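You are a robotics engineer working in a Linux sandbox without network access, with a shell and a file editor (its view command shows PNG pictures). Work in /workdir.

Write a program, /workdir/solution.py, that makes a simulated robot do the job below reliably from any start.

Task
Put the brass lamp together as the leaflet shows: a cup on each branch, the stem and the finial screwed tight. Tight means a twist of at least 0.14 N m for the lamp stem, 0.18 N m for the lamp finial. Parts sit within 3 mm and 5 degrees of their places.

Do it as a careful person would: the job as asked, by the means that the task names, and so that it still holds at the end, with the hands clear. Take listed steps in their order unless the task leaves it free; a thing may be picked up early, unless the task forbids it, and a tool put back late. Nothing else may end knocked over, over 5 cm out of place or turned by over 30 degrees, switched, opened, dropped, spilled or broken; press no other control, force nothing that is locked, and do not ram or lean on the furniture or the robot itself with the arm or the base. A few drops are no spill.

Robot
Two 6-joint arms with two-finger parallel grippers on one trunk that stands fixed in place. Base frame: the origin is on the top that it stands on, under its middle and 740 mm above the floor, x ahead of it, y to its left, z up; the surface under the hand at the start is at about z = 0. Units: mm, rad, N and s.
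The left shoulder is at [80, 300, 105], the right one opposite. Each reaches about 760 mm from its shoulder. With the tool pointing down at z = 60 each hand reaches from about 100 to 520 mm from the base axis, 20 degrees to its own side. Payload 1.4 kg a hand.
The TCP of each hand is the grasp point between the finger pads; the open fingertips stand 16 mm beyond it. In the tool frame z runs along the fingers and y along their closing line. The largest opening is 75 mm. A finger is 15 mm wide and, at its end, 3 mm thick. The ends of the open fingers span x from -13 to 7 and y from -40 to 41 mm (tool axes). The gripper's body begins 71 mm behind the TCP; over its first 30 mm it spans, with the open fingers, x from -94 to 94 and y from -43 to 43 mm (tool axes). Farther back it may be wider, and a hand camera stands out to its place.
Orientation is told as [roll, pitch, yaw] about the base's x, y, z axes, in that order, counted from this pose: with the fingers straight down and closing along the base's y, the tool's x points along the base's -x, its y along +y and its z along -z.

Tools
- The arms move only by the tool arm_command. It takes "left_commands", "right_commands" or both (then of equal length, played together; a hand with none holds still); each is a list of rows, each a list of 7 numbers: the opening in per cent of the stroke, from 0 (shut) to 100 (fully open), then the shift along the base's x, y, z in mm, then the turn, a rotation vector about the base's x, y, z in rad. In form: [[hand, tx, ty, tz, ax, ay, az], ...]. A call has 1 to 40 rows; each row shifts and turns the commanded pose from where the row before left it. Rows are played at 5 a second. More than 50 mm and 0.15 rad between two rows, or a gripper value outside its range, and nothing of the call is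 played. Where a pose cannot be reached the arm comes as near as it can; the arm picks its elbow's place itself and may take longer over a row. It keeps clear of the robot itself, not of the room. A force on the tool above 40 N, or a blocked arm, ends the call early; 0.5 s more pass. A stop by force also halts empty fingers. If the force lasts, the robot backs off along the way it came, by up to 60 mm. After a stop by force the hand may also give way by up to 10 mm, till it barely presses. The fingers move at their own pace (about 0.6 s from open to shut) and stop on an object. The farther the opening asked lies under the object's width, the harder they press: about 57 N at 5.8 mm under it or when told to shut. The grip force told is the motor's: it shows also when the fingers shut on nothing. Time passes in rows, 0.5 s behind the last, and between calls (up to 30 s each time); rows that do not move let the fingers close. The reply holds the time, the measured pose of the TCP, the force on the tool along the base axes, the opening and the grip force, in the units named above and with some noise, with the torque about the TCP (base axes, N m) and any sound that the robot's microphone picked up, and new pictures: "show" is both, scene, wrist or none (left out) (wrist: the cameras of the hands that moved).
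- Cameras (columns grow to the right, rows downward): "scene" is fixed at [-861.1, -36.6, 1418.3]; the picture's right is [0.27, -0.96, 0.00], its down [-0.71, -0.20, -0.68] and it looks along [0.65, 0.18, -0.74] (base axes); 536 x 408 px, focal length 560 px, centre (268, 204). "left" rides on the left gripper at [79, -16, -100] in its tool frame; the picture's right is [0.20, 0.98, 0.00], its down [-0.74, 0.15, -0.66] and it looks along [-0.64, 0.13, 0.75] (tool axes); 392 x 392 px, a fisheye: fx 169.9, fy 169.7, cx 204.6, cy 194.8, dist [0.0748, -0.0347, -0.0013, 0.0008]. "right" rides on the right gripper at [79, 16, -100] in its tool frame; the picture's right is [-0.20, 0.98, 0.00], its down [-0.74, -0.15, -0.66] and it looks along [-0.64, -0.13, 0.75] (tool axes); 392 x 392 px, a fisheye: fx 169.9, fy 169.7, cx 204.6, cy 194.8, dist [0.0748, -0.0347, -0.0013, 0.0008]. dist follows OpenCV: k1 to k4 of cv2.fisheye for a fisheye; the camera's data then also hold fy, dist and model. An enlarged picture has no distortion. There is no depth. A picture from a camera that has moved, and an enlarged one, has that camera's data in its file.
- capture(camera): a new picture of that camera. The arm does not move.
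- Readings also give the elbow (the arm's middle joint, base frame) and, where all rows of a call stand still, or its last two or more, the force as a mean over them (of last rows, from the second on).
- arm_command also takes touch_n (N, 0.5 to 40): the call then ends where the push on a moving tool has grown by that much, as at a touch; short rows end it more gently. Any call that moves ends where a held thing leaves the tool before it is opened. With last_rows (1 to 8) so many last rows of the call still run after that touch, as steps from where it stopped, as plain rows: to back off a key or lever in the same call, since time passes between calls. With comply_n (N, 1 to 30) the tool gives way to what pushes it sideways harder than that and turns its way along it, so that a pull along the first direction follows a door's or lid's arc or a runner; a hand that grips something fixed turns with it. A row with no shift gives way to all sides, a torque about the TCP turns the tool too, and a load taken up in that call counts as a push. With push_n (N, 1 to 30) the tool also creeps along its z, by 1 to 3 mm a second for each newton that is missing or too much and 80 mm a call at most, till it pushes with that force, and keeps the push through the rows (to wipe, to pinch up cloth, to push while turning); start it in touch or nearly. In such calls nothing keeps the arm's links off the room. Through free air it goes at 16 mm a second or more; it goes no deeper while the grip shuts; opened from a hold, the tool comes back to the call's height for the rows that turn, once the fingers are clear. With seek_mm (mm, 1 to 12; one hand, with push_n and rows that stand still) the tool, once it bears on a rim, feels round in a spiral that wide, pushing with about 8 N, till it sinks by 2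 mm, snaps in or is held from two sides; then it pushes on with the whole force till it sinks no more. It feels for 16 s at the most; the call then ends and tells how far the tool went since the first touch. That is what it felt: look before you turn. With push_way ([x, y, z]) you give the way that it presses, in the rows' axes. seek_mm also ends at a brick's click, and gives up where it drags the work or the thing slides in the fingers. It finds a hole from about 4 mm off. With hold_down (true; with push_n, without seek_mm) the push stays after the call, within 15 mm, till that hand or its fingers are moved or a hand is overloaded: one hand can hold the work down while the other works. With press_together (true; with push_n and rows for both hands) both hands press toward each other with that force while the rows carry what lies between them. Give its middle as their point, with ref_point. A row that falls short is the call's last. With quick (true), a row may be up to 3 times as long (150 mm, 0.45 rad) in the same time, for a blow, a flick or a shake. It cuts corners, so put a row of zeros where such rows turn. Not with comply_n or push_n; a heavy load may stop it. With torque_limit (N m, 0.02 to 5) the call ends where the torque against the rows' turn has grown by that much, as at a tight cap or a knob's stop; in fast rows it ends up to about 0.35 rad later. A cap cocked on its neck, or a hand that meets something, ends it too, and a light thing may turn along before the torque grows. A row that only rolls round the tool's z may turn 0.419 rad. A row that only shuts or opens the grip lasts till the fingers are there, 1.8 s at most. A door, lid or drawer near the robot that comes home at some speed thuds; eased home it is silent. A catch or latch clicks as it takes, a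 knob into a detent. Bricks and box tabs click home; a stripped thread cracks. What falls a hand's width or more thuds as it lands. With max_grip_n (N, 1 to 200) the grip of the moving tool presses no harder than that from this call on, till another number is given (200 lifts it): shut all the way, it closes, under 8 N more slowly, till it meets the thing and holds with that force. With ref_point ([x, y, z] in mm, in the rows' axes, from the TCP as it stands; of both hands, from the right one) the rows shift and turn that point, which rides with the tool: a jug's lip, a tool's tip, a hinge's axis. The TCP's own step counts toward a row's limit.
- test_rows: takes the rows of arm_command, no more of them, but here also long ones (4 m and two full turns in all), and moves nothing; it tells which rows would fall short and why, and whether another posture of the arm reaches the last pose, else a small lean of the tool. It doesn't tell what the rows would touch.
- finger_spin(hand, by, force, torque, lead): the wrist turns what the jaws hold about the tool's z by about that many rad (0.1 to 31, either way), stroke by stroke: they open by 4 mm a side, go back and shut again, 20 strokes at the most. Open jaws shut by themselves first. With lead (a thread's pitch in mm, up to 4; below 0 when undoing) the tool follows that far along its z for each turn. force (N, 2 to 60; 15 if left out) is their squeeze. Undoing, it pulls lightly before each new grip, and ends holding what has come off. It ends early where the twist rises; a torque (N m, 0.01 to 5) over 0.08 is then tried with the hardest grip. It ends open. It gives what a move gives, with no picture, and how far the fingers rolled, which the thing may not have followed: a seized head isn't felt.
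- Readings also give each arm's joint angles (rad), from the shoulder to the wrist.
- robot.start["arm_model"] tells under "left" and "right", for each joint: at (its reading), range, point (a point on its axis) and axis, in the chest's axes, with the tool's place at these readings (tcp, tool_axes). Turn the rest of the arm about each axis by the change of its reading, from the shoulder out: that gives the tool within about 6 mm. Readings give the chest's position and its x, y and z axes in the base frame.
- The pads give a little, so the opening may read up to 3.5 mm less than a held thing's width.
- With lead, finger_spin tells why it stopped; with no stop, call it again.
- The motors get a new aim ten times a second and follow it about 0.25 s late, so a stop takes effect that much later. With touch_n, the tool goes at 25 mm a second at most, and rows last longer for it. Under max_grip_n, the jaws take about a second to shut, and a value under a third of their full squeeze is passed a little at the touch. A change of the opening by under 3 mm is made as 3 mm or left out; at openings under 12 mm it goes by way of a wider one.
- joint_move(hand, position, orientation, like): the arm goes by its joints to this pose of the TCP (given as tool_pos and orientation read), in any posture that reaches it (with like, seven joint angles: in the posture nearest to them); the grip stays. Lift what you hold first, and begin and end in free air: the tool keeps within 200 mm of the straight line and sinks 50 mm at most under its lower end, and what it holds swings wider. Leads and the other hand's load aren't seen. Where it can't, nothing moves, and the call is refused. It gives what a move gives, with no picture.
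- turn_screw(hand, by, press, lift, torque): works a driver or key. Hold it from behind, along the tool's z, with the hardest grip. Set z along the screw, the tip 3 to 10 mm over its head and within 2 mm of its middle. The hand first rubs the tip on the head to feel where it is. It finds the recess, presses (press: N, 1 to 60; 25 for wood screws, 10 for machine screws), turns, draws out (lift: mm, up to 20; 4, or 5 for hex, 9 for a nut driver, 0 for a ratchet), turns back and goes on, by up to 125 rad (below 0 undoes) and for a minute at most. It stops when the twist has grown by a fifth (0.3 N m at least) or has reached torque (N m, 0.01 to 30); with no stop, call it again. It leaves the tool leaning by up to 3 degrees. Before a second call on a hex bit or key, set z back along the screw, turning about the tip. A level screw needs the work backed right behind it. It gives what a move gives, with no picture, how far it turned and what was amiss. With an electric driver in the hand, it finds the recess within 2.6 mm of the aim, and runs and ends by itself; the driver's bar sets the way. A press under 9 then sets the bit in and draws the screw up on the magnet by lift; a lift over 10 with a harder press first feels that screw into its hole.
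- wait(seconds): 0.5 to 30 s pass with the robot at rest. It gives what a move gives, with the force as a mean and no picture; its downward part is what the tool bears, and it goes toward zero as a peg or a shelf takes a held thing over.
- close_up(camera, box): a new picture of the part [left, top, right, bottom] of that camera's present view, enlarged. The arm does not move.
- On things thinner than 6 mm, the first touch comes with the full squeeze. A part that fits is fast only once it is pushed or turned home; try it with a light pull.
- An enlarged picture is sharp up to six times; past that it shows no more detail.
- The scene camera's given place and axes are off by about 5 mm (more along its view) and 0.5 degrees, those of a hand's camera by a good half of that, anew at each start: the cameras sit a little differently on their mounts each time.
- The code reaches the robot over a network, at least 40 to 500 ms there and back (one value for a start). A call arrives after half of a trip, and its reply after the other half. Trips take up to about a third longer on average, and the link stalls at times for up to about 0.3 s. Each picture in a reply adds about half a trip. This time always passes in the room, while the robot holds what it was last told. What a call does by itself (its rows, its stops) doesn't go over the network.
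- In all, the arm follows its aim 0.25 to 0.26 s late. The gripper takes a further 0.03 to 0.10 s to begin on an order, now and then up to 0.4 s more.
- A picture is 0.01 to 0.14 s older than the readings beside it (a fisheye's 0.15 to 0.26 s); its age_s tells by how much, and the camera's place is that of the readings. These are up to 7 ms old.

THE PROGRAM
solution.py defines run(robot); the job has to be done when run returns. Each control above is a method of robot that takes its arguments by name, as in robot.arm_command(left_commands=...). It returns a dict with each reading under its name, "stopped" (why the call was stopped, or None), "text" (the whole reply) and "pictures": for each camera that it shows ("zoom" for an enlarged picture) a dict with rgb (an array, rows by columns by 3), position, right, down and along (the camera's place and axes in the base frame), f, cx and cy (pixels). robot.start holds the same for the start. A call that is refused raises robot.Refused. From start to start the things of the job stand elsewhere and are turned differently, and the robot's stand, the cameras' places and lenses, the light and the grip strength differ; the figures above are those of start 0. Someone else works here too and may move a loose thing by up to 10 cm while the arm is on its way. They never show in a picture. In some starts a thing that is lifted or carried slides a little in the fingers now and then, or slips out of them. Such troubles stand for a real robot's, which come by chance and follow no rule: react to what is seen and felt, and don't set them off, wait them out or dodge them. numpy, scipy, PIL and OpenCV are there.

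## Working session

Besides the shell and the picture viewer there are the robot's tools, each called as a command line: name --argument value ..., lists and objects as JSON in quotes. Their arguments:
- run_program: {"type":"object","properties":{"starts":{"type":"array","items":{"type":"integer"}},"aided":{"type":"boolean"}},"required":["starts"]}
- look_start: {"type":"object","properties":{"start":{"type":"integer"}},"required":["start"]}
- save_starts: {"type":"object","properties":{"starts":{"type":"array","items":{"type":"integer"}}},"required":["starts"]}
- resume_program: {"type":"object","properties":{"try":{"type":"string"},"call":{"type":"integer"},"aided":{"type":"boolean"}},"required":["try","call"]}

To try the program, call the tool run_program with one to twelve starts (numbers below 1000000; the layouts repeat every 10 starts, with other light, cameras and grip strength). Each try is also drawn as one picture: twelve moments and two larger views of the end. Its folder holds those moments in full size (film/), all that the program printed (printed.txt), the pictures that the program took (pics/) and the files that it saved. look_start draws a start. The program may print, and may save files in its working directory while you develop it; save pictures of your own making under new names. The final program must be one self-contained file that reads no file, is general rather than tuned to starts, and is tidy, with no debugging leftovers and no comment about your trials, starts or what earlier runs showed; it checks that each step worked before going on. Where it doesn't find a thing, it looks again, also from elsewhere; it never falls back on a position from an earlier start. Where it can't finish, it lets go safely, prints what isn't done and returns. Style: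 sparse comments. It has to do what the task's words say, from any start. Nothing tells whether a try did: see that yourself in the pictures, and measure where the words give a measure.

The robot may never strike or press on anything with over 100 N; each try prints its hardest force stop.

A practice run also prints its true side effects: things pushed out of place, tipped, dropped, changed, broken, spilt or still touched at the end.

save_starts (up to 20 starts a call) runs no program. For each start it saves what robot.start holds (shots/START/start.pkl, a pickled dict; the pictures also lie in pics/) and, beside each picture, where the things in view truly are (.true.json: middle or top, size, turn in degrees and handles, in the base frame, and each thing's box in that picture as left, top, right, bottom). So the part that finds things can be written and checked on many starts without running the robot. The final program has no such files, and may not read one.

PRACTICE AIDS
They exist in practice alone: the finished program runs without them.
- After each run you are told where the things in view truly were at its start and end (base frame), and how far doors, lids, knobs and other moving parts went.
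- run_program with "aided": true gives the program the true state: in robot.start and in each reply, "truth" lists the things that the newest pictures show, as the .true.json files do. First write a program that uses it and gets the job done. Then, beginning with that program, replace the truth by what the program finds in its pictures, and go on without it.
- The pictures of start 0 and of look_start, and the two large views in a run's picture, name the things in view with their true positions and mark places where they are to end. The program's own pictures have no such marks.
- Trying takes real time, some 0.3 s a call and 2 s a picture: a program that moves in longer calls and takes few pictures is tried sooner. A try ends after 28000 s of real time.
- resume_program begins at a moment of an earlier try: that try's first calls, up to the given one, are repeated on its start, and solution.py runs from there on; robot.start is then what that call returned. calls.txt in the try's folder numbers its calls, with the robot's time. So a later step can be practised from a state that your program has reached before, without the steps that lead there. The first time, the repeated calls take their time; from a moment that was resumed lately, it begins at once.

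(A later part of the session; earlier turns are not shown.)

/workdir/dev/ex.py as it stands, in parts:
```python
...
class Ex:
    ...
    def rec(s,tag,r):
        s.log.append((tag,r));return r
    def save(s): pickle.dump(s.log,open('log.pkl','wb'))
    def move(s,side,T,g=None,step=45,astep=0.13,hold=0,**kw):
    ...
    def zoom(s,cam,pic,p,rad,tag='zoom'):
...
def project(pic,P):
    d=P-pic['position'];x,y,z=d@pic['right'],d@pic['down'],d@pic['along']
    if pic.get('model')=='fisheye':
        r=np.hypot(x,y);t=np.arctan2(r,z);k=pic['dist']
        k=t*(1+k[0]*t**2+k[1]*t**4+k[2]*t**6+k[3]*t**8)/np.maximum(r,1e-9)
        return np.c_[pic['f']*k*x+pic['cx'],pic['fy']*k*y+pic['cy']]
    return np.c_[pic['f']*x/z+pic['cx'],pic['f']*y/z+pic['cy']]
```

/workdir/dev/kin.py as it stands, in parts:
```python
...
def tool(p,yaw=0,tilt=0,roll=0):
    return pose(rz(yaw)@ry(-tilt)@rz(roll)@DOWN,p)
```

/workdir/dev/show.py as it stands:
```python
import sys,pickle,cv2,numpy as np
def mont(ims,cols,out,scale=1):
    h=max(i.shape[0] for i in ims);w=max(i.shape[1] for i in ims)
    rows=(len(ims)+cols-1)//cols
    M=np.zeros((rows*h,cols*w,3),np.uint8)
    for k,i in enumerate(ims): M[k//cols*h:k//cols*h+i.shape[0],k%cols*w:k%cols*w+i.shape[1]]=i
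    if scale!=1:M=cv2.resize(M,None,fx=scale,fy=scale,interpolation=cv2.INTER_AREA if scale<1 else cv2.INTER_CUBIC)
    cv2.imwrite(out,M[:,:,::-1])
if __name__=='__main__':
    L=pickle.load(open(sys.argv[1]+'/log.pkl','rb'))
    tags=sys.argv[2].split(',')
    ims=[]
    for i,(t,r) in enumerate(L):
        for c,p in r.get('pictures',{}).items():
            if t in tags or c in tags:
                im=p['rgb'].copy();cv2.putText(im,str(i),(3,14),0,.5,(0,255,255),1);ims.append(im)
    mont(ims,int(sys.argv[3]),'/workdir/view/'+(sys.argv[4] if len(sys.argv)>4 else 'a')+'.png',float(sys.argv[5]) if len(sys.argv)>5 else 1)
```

View /workdir/view/a.png

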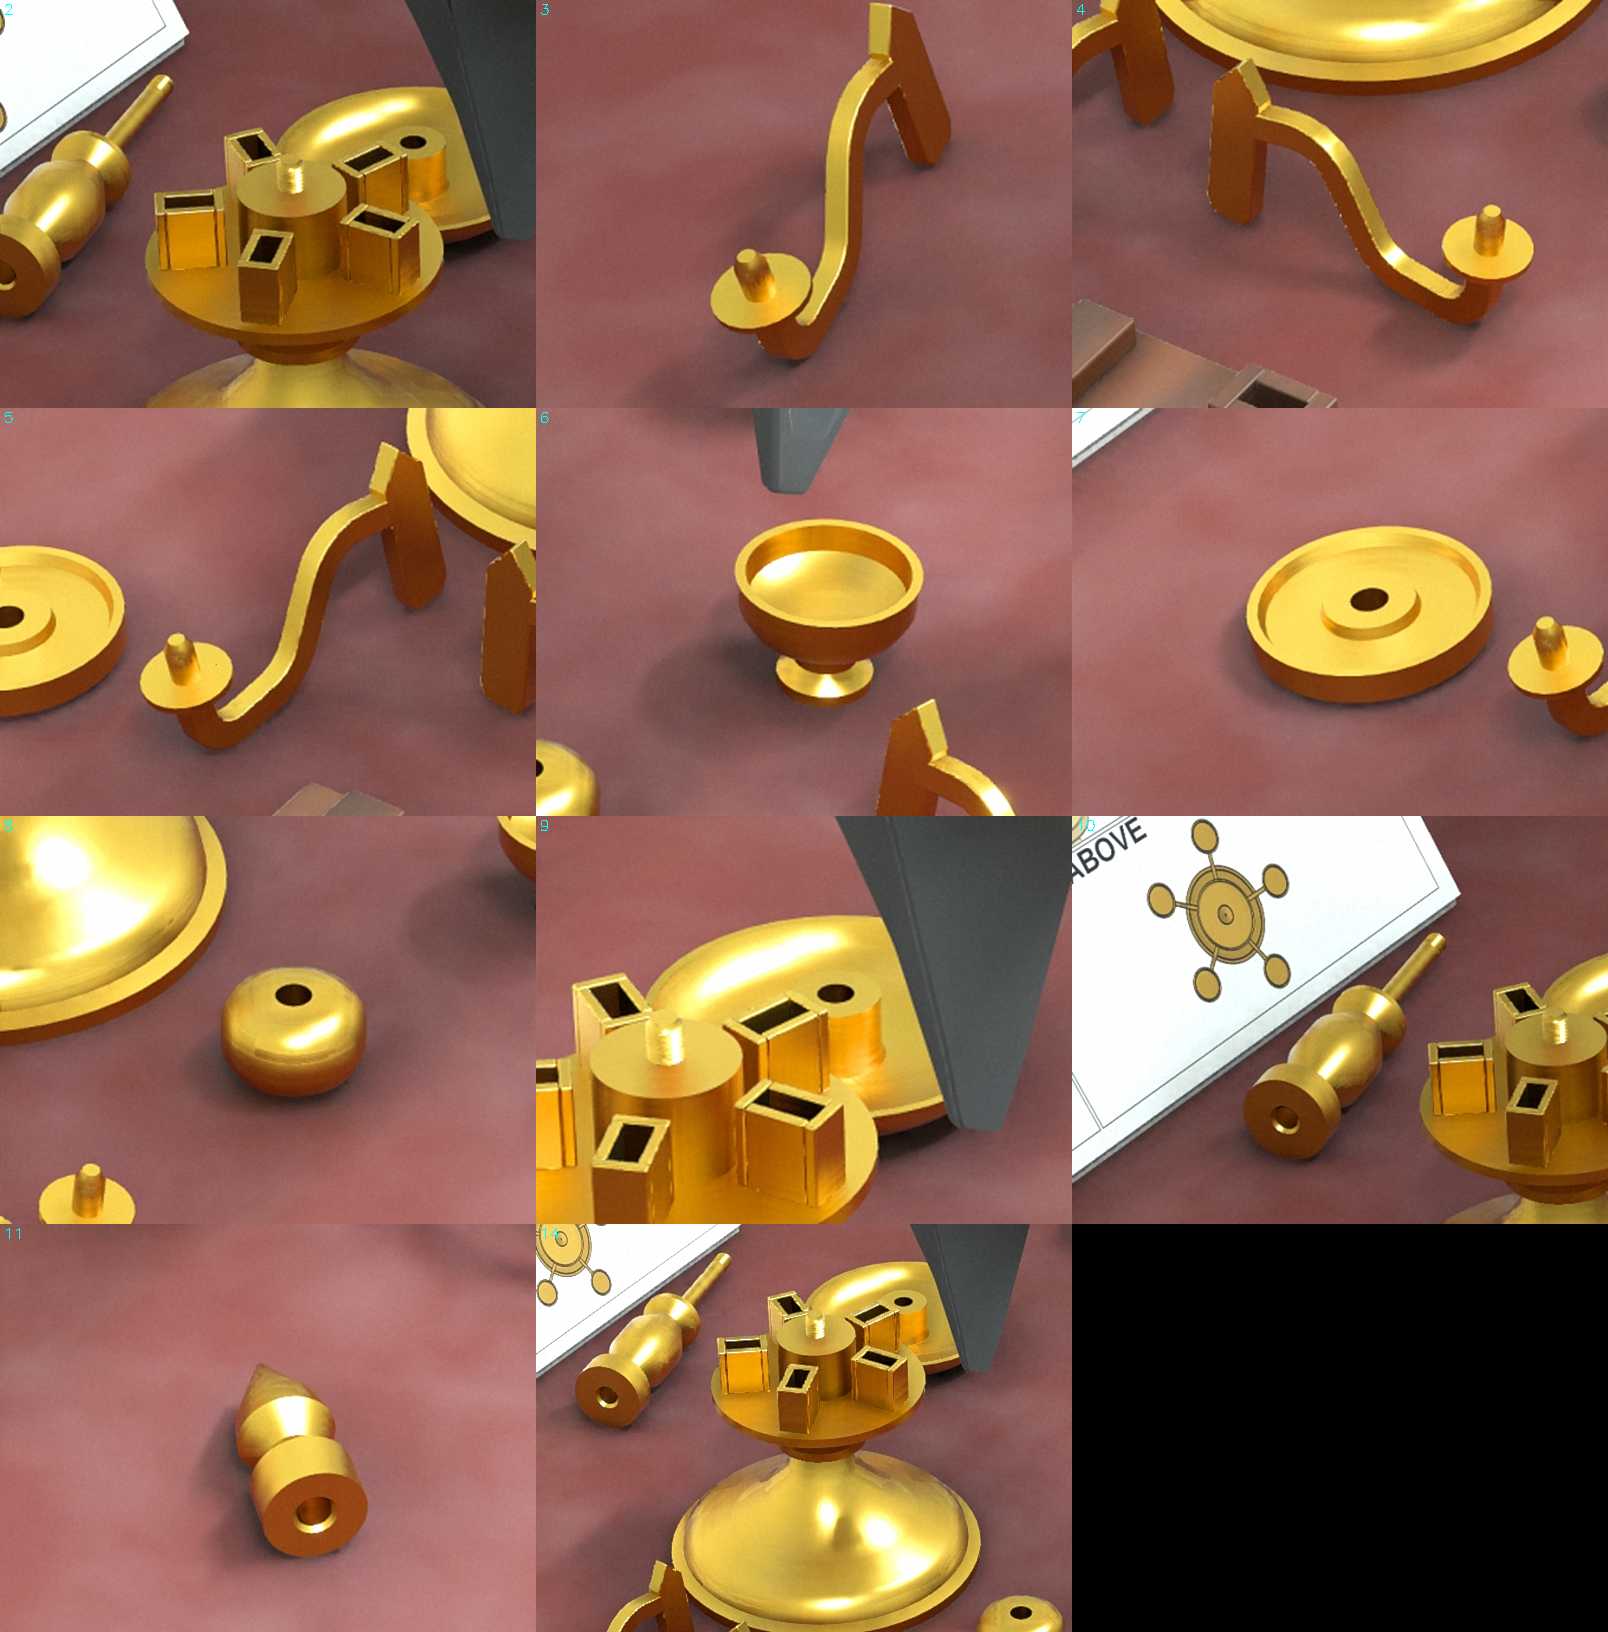

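View /workdir/view/b.png

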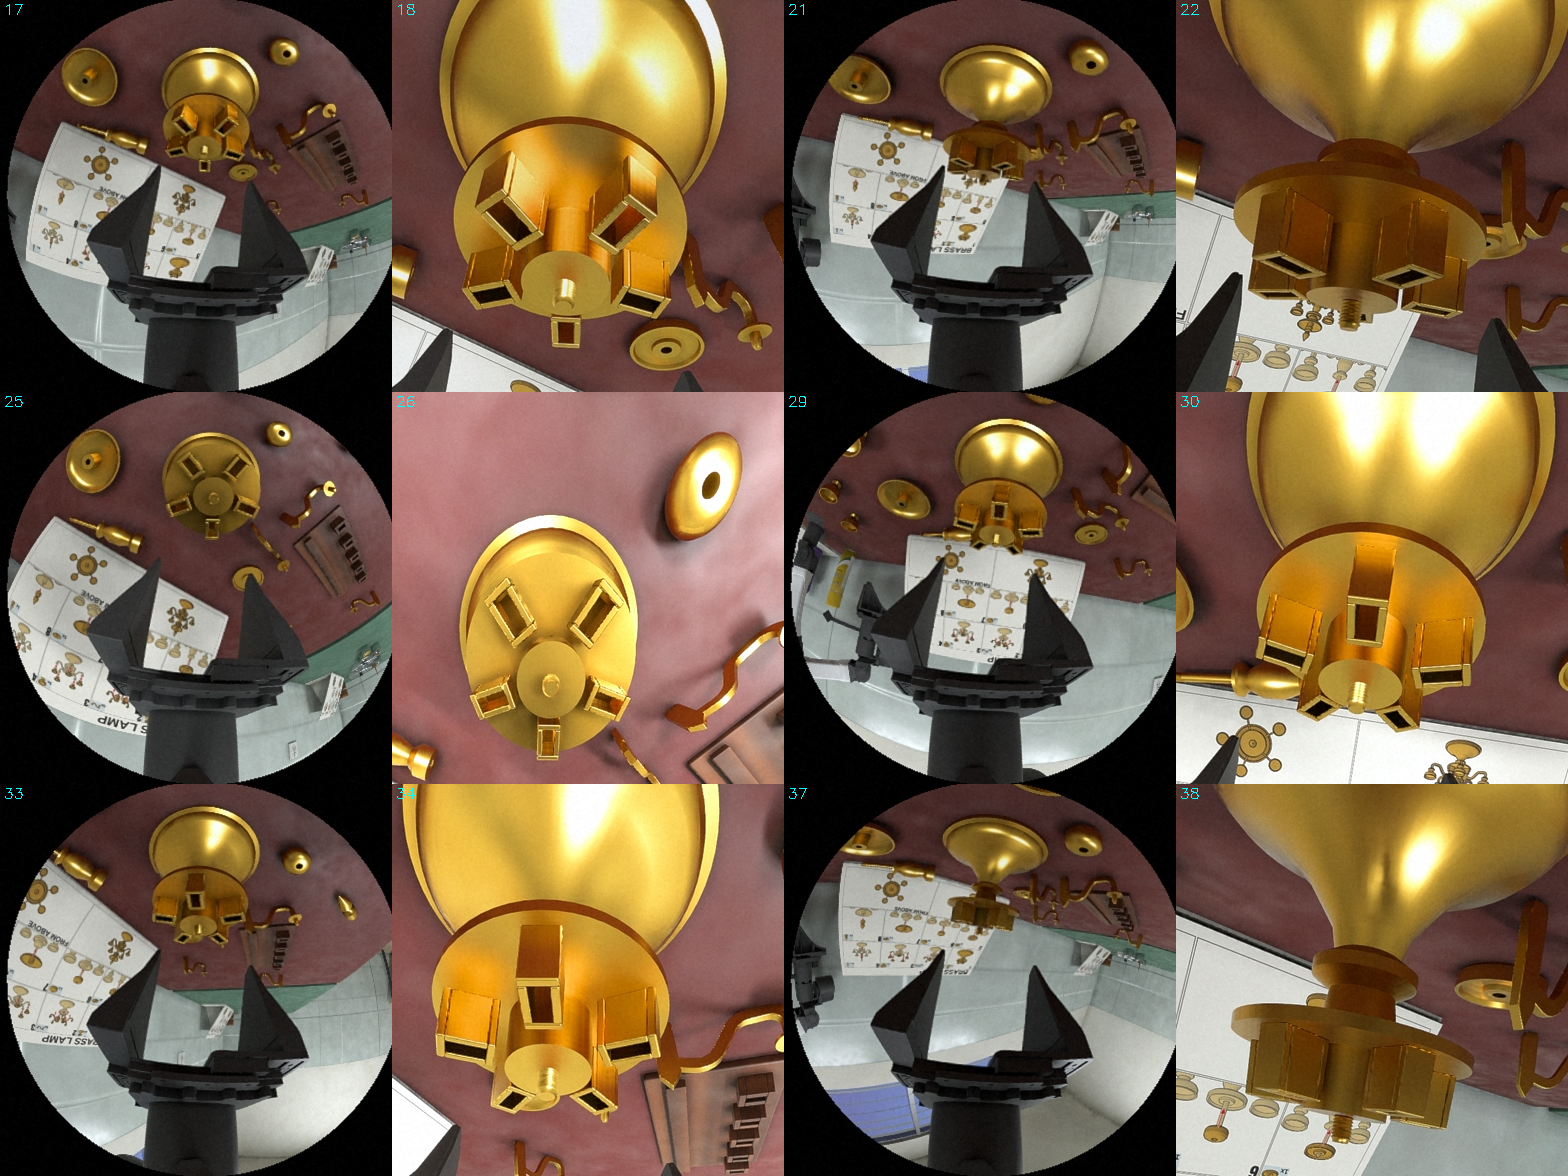

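View /workdir/view/c.png

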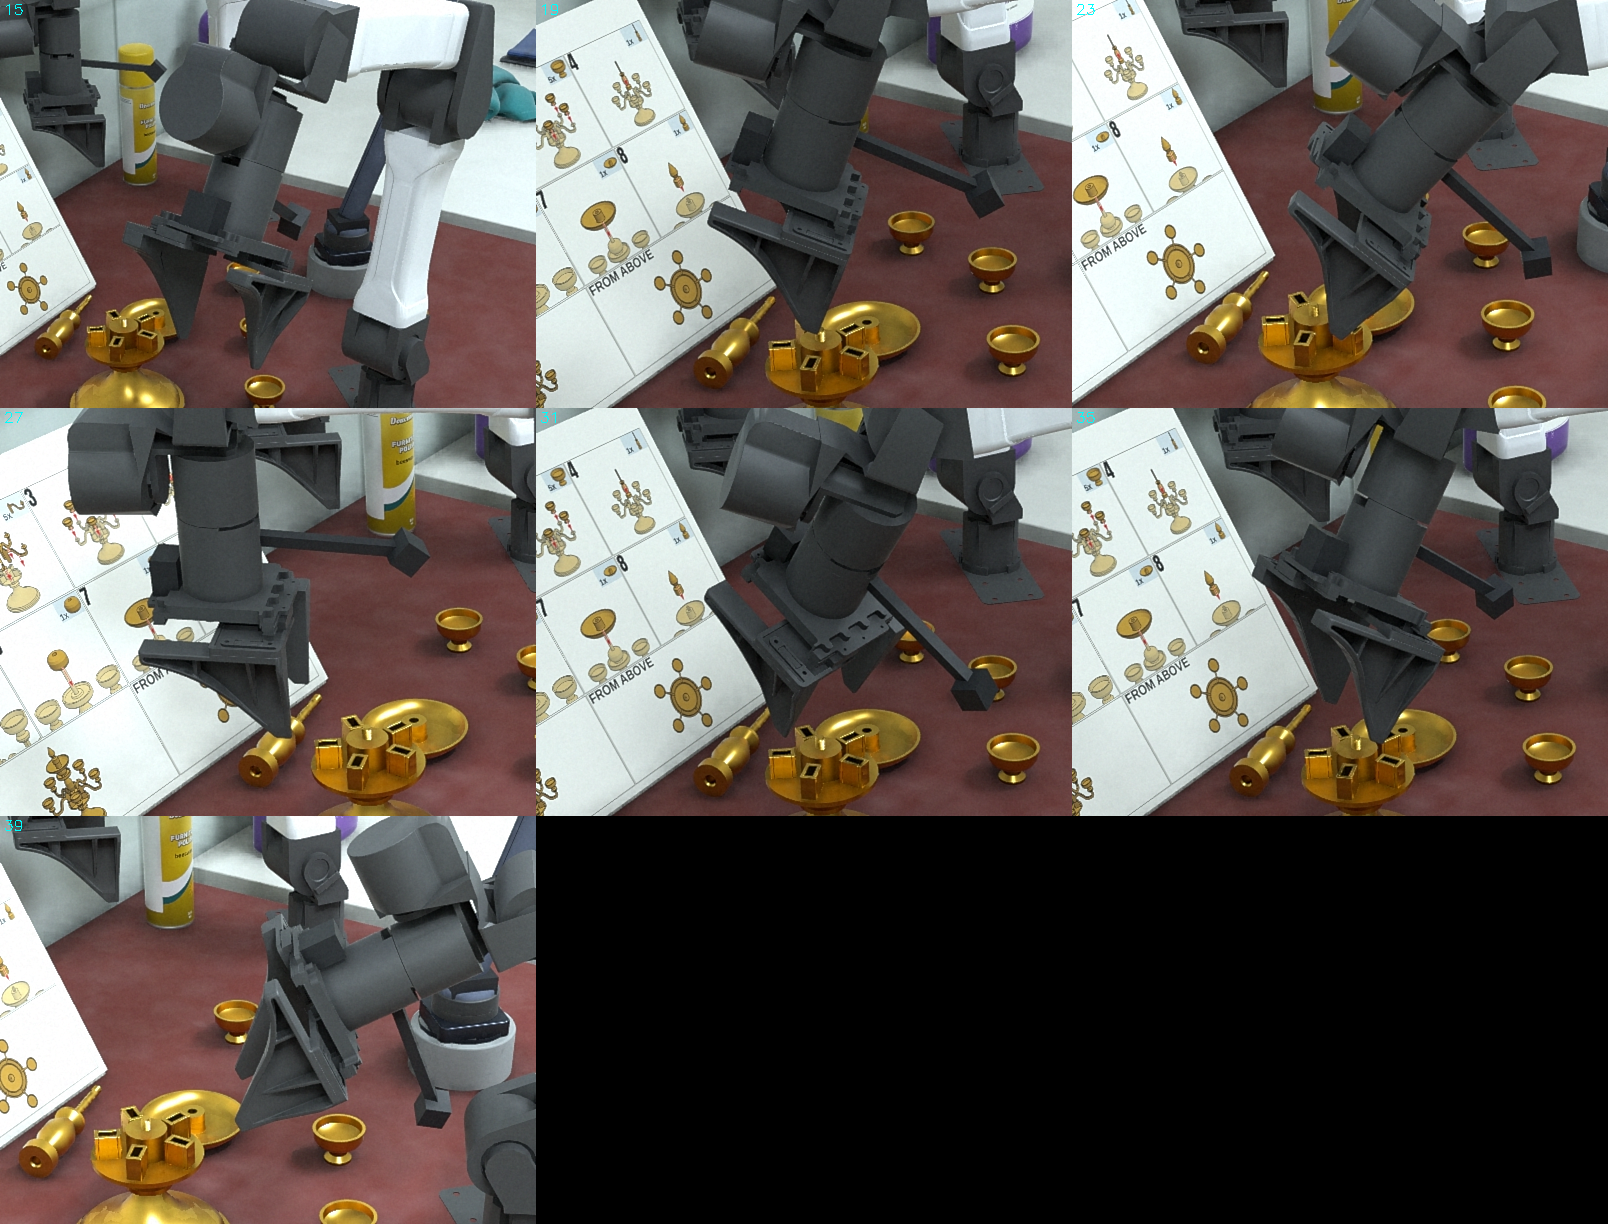

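```bash
cd /workdir
cat > dev/ortho.py <<'E'
import pickle,cv2,numpy as np
from ex import project
from show import mont
ims=[]
xs,ys=np.meshgrid(np.arange(1100,-300,-3.5),np.arange(1000,-700,-3.5),indexing='ij')
P=np.c_[xs.ravel(),ys.ravel(),0*xs.ravel()]
for i in [0,1,2,3,19,9,6,13]:
    s=pickle.load(open(f'/workdir/shots/{i}/start.pkl','rb'));p=s['pictures']['scene']
    u=project(p,P).astype(np.float32).reshape(*xs.shape,2)
    im=cv2.remap(p['rgb'],u[...,0],u[...,1],cv2.INTER_LINEAR)
    f=lambda x,y:(int((1000-y)/3.5),int((1100-x)/3.5))
    for x in range(-200,1100,200):
        for y in range(-600,1000,200): cv2.circle(im,f(x,y),1 if (x or y) else 4,(0,255,255),-1)
    for y in(300,-300): cv2.circle(im,f(60,y),int(680/3.5),(0,255,0),1);cv2.circle(im,f(60,y),3,(0,255,0),-1)
    cv2.putText(im,str(i),(3,14),0,.5,(0,255,255),1)
    ims.append(im)
mont(ims,4,'/workdir/view/a.png')
E
cd dev && python3 ortho.py
```

```text
(no output)
```

View /workdir/view/a.png

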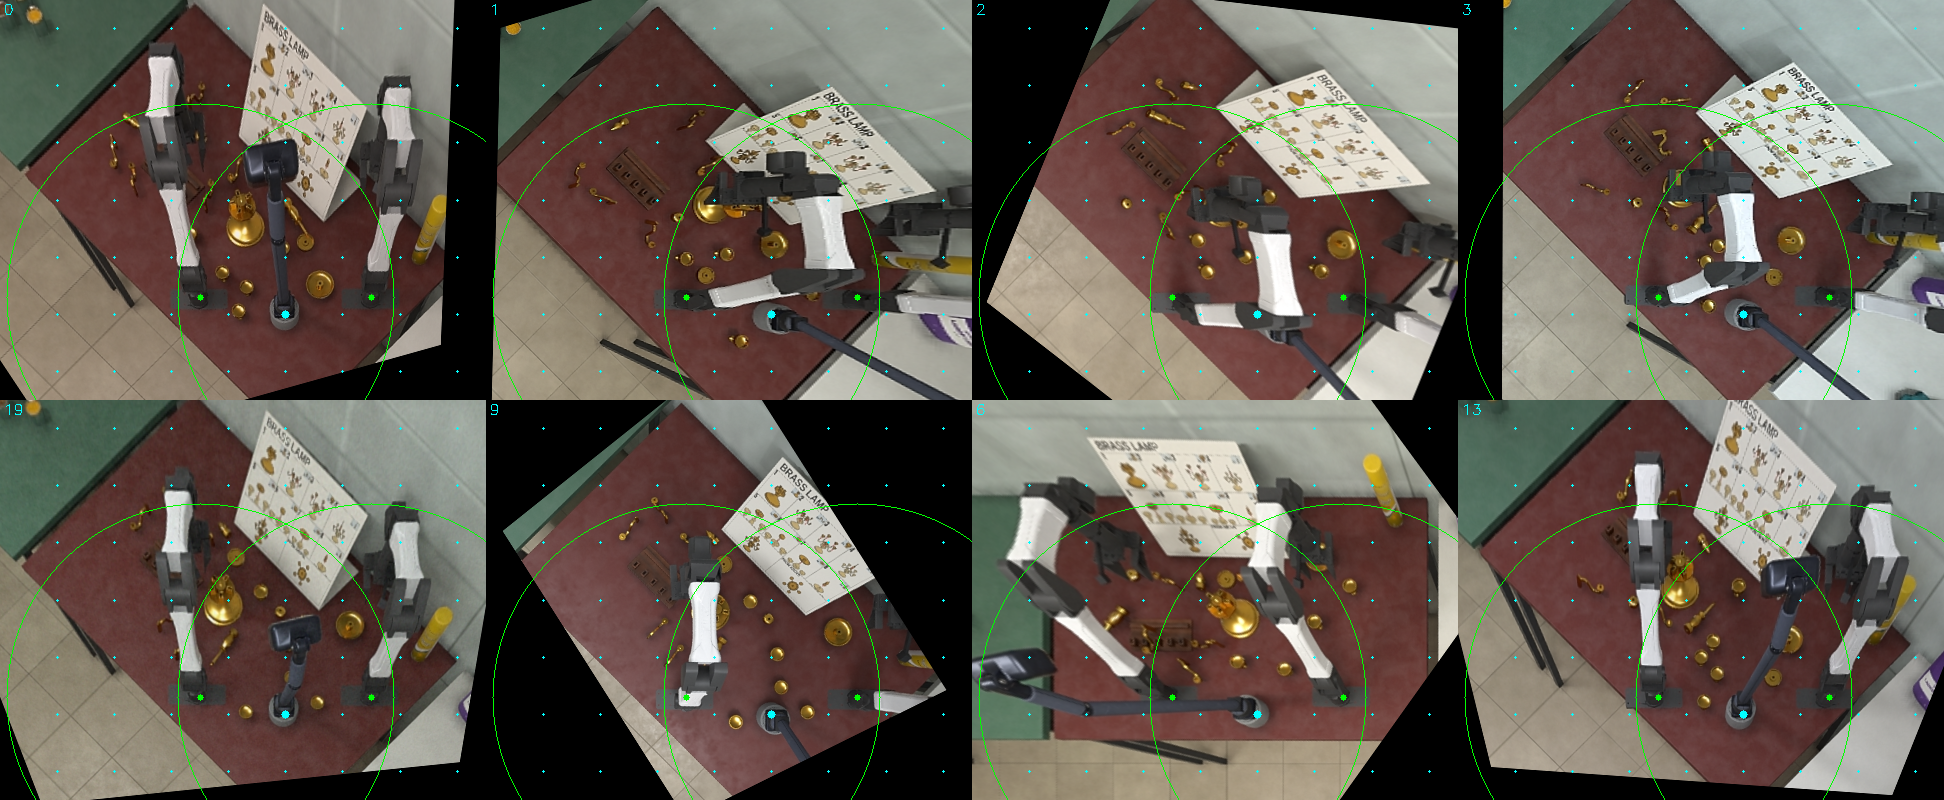

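```bash
cd /workdir && cat > solution.py <<'E'
import sys
sys.path.insert(0,'/workdir/dev')
from ex import *
import ex,builtins
def run(robot):
    e=Ex(robot);D=np.radians
    ex.print=lambda *a,**k:None
    e.rec('start',robot.start)
    e.move('right',tool([270,-270,160],D(8),D(0)))
    e.move('left',tool([398,297,155]))
    e.move('left',tool([380,297,300],0,D(40)),show='wrist')
    e.move('left',tool([270,510,300],D(45),D(40)),show='wrist')
    r=e.move('left',tool([60,590,300],D(90),D(40)),show='scene')
    sp=r['pictures']['scene']
    tr={}
    for t in r['truth']: tr.setdefault(t['name'],[]).append(np.array(t['centre']))
    for n,v in tr.items():
        if n in('lid','furniture polish can'):continue
        for p in v:
            e.zoom('scene',sp,p,{'lamp foot':90,'lamp stem':75,'branch holder':110}.get(n,55),n)
    H,W=408,536
    for i in range(3):
        for j in range(3):
            e.rec('tile',robot.close_up(camera='scene',box=[W*j/3,H*i/3,W*(j+1)/3,H*(i+1)/3]))
    e.save()
E
```

```text
(no output)
```

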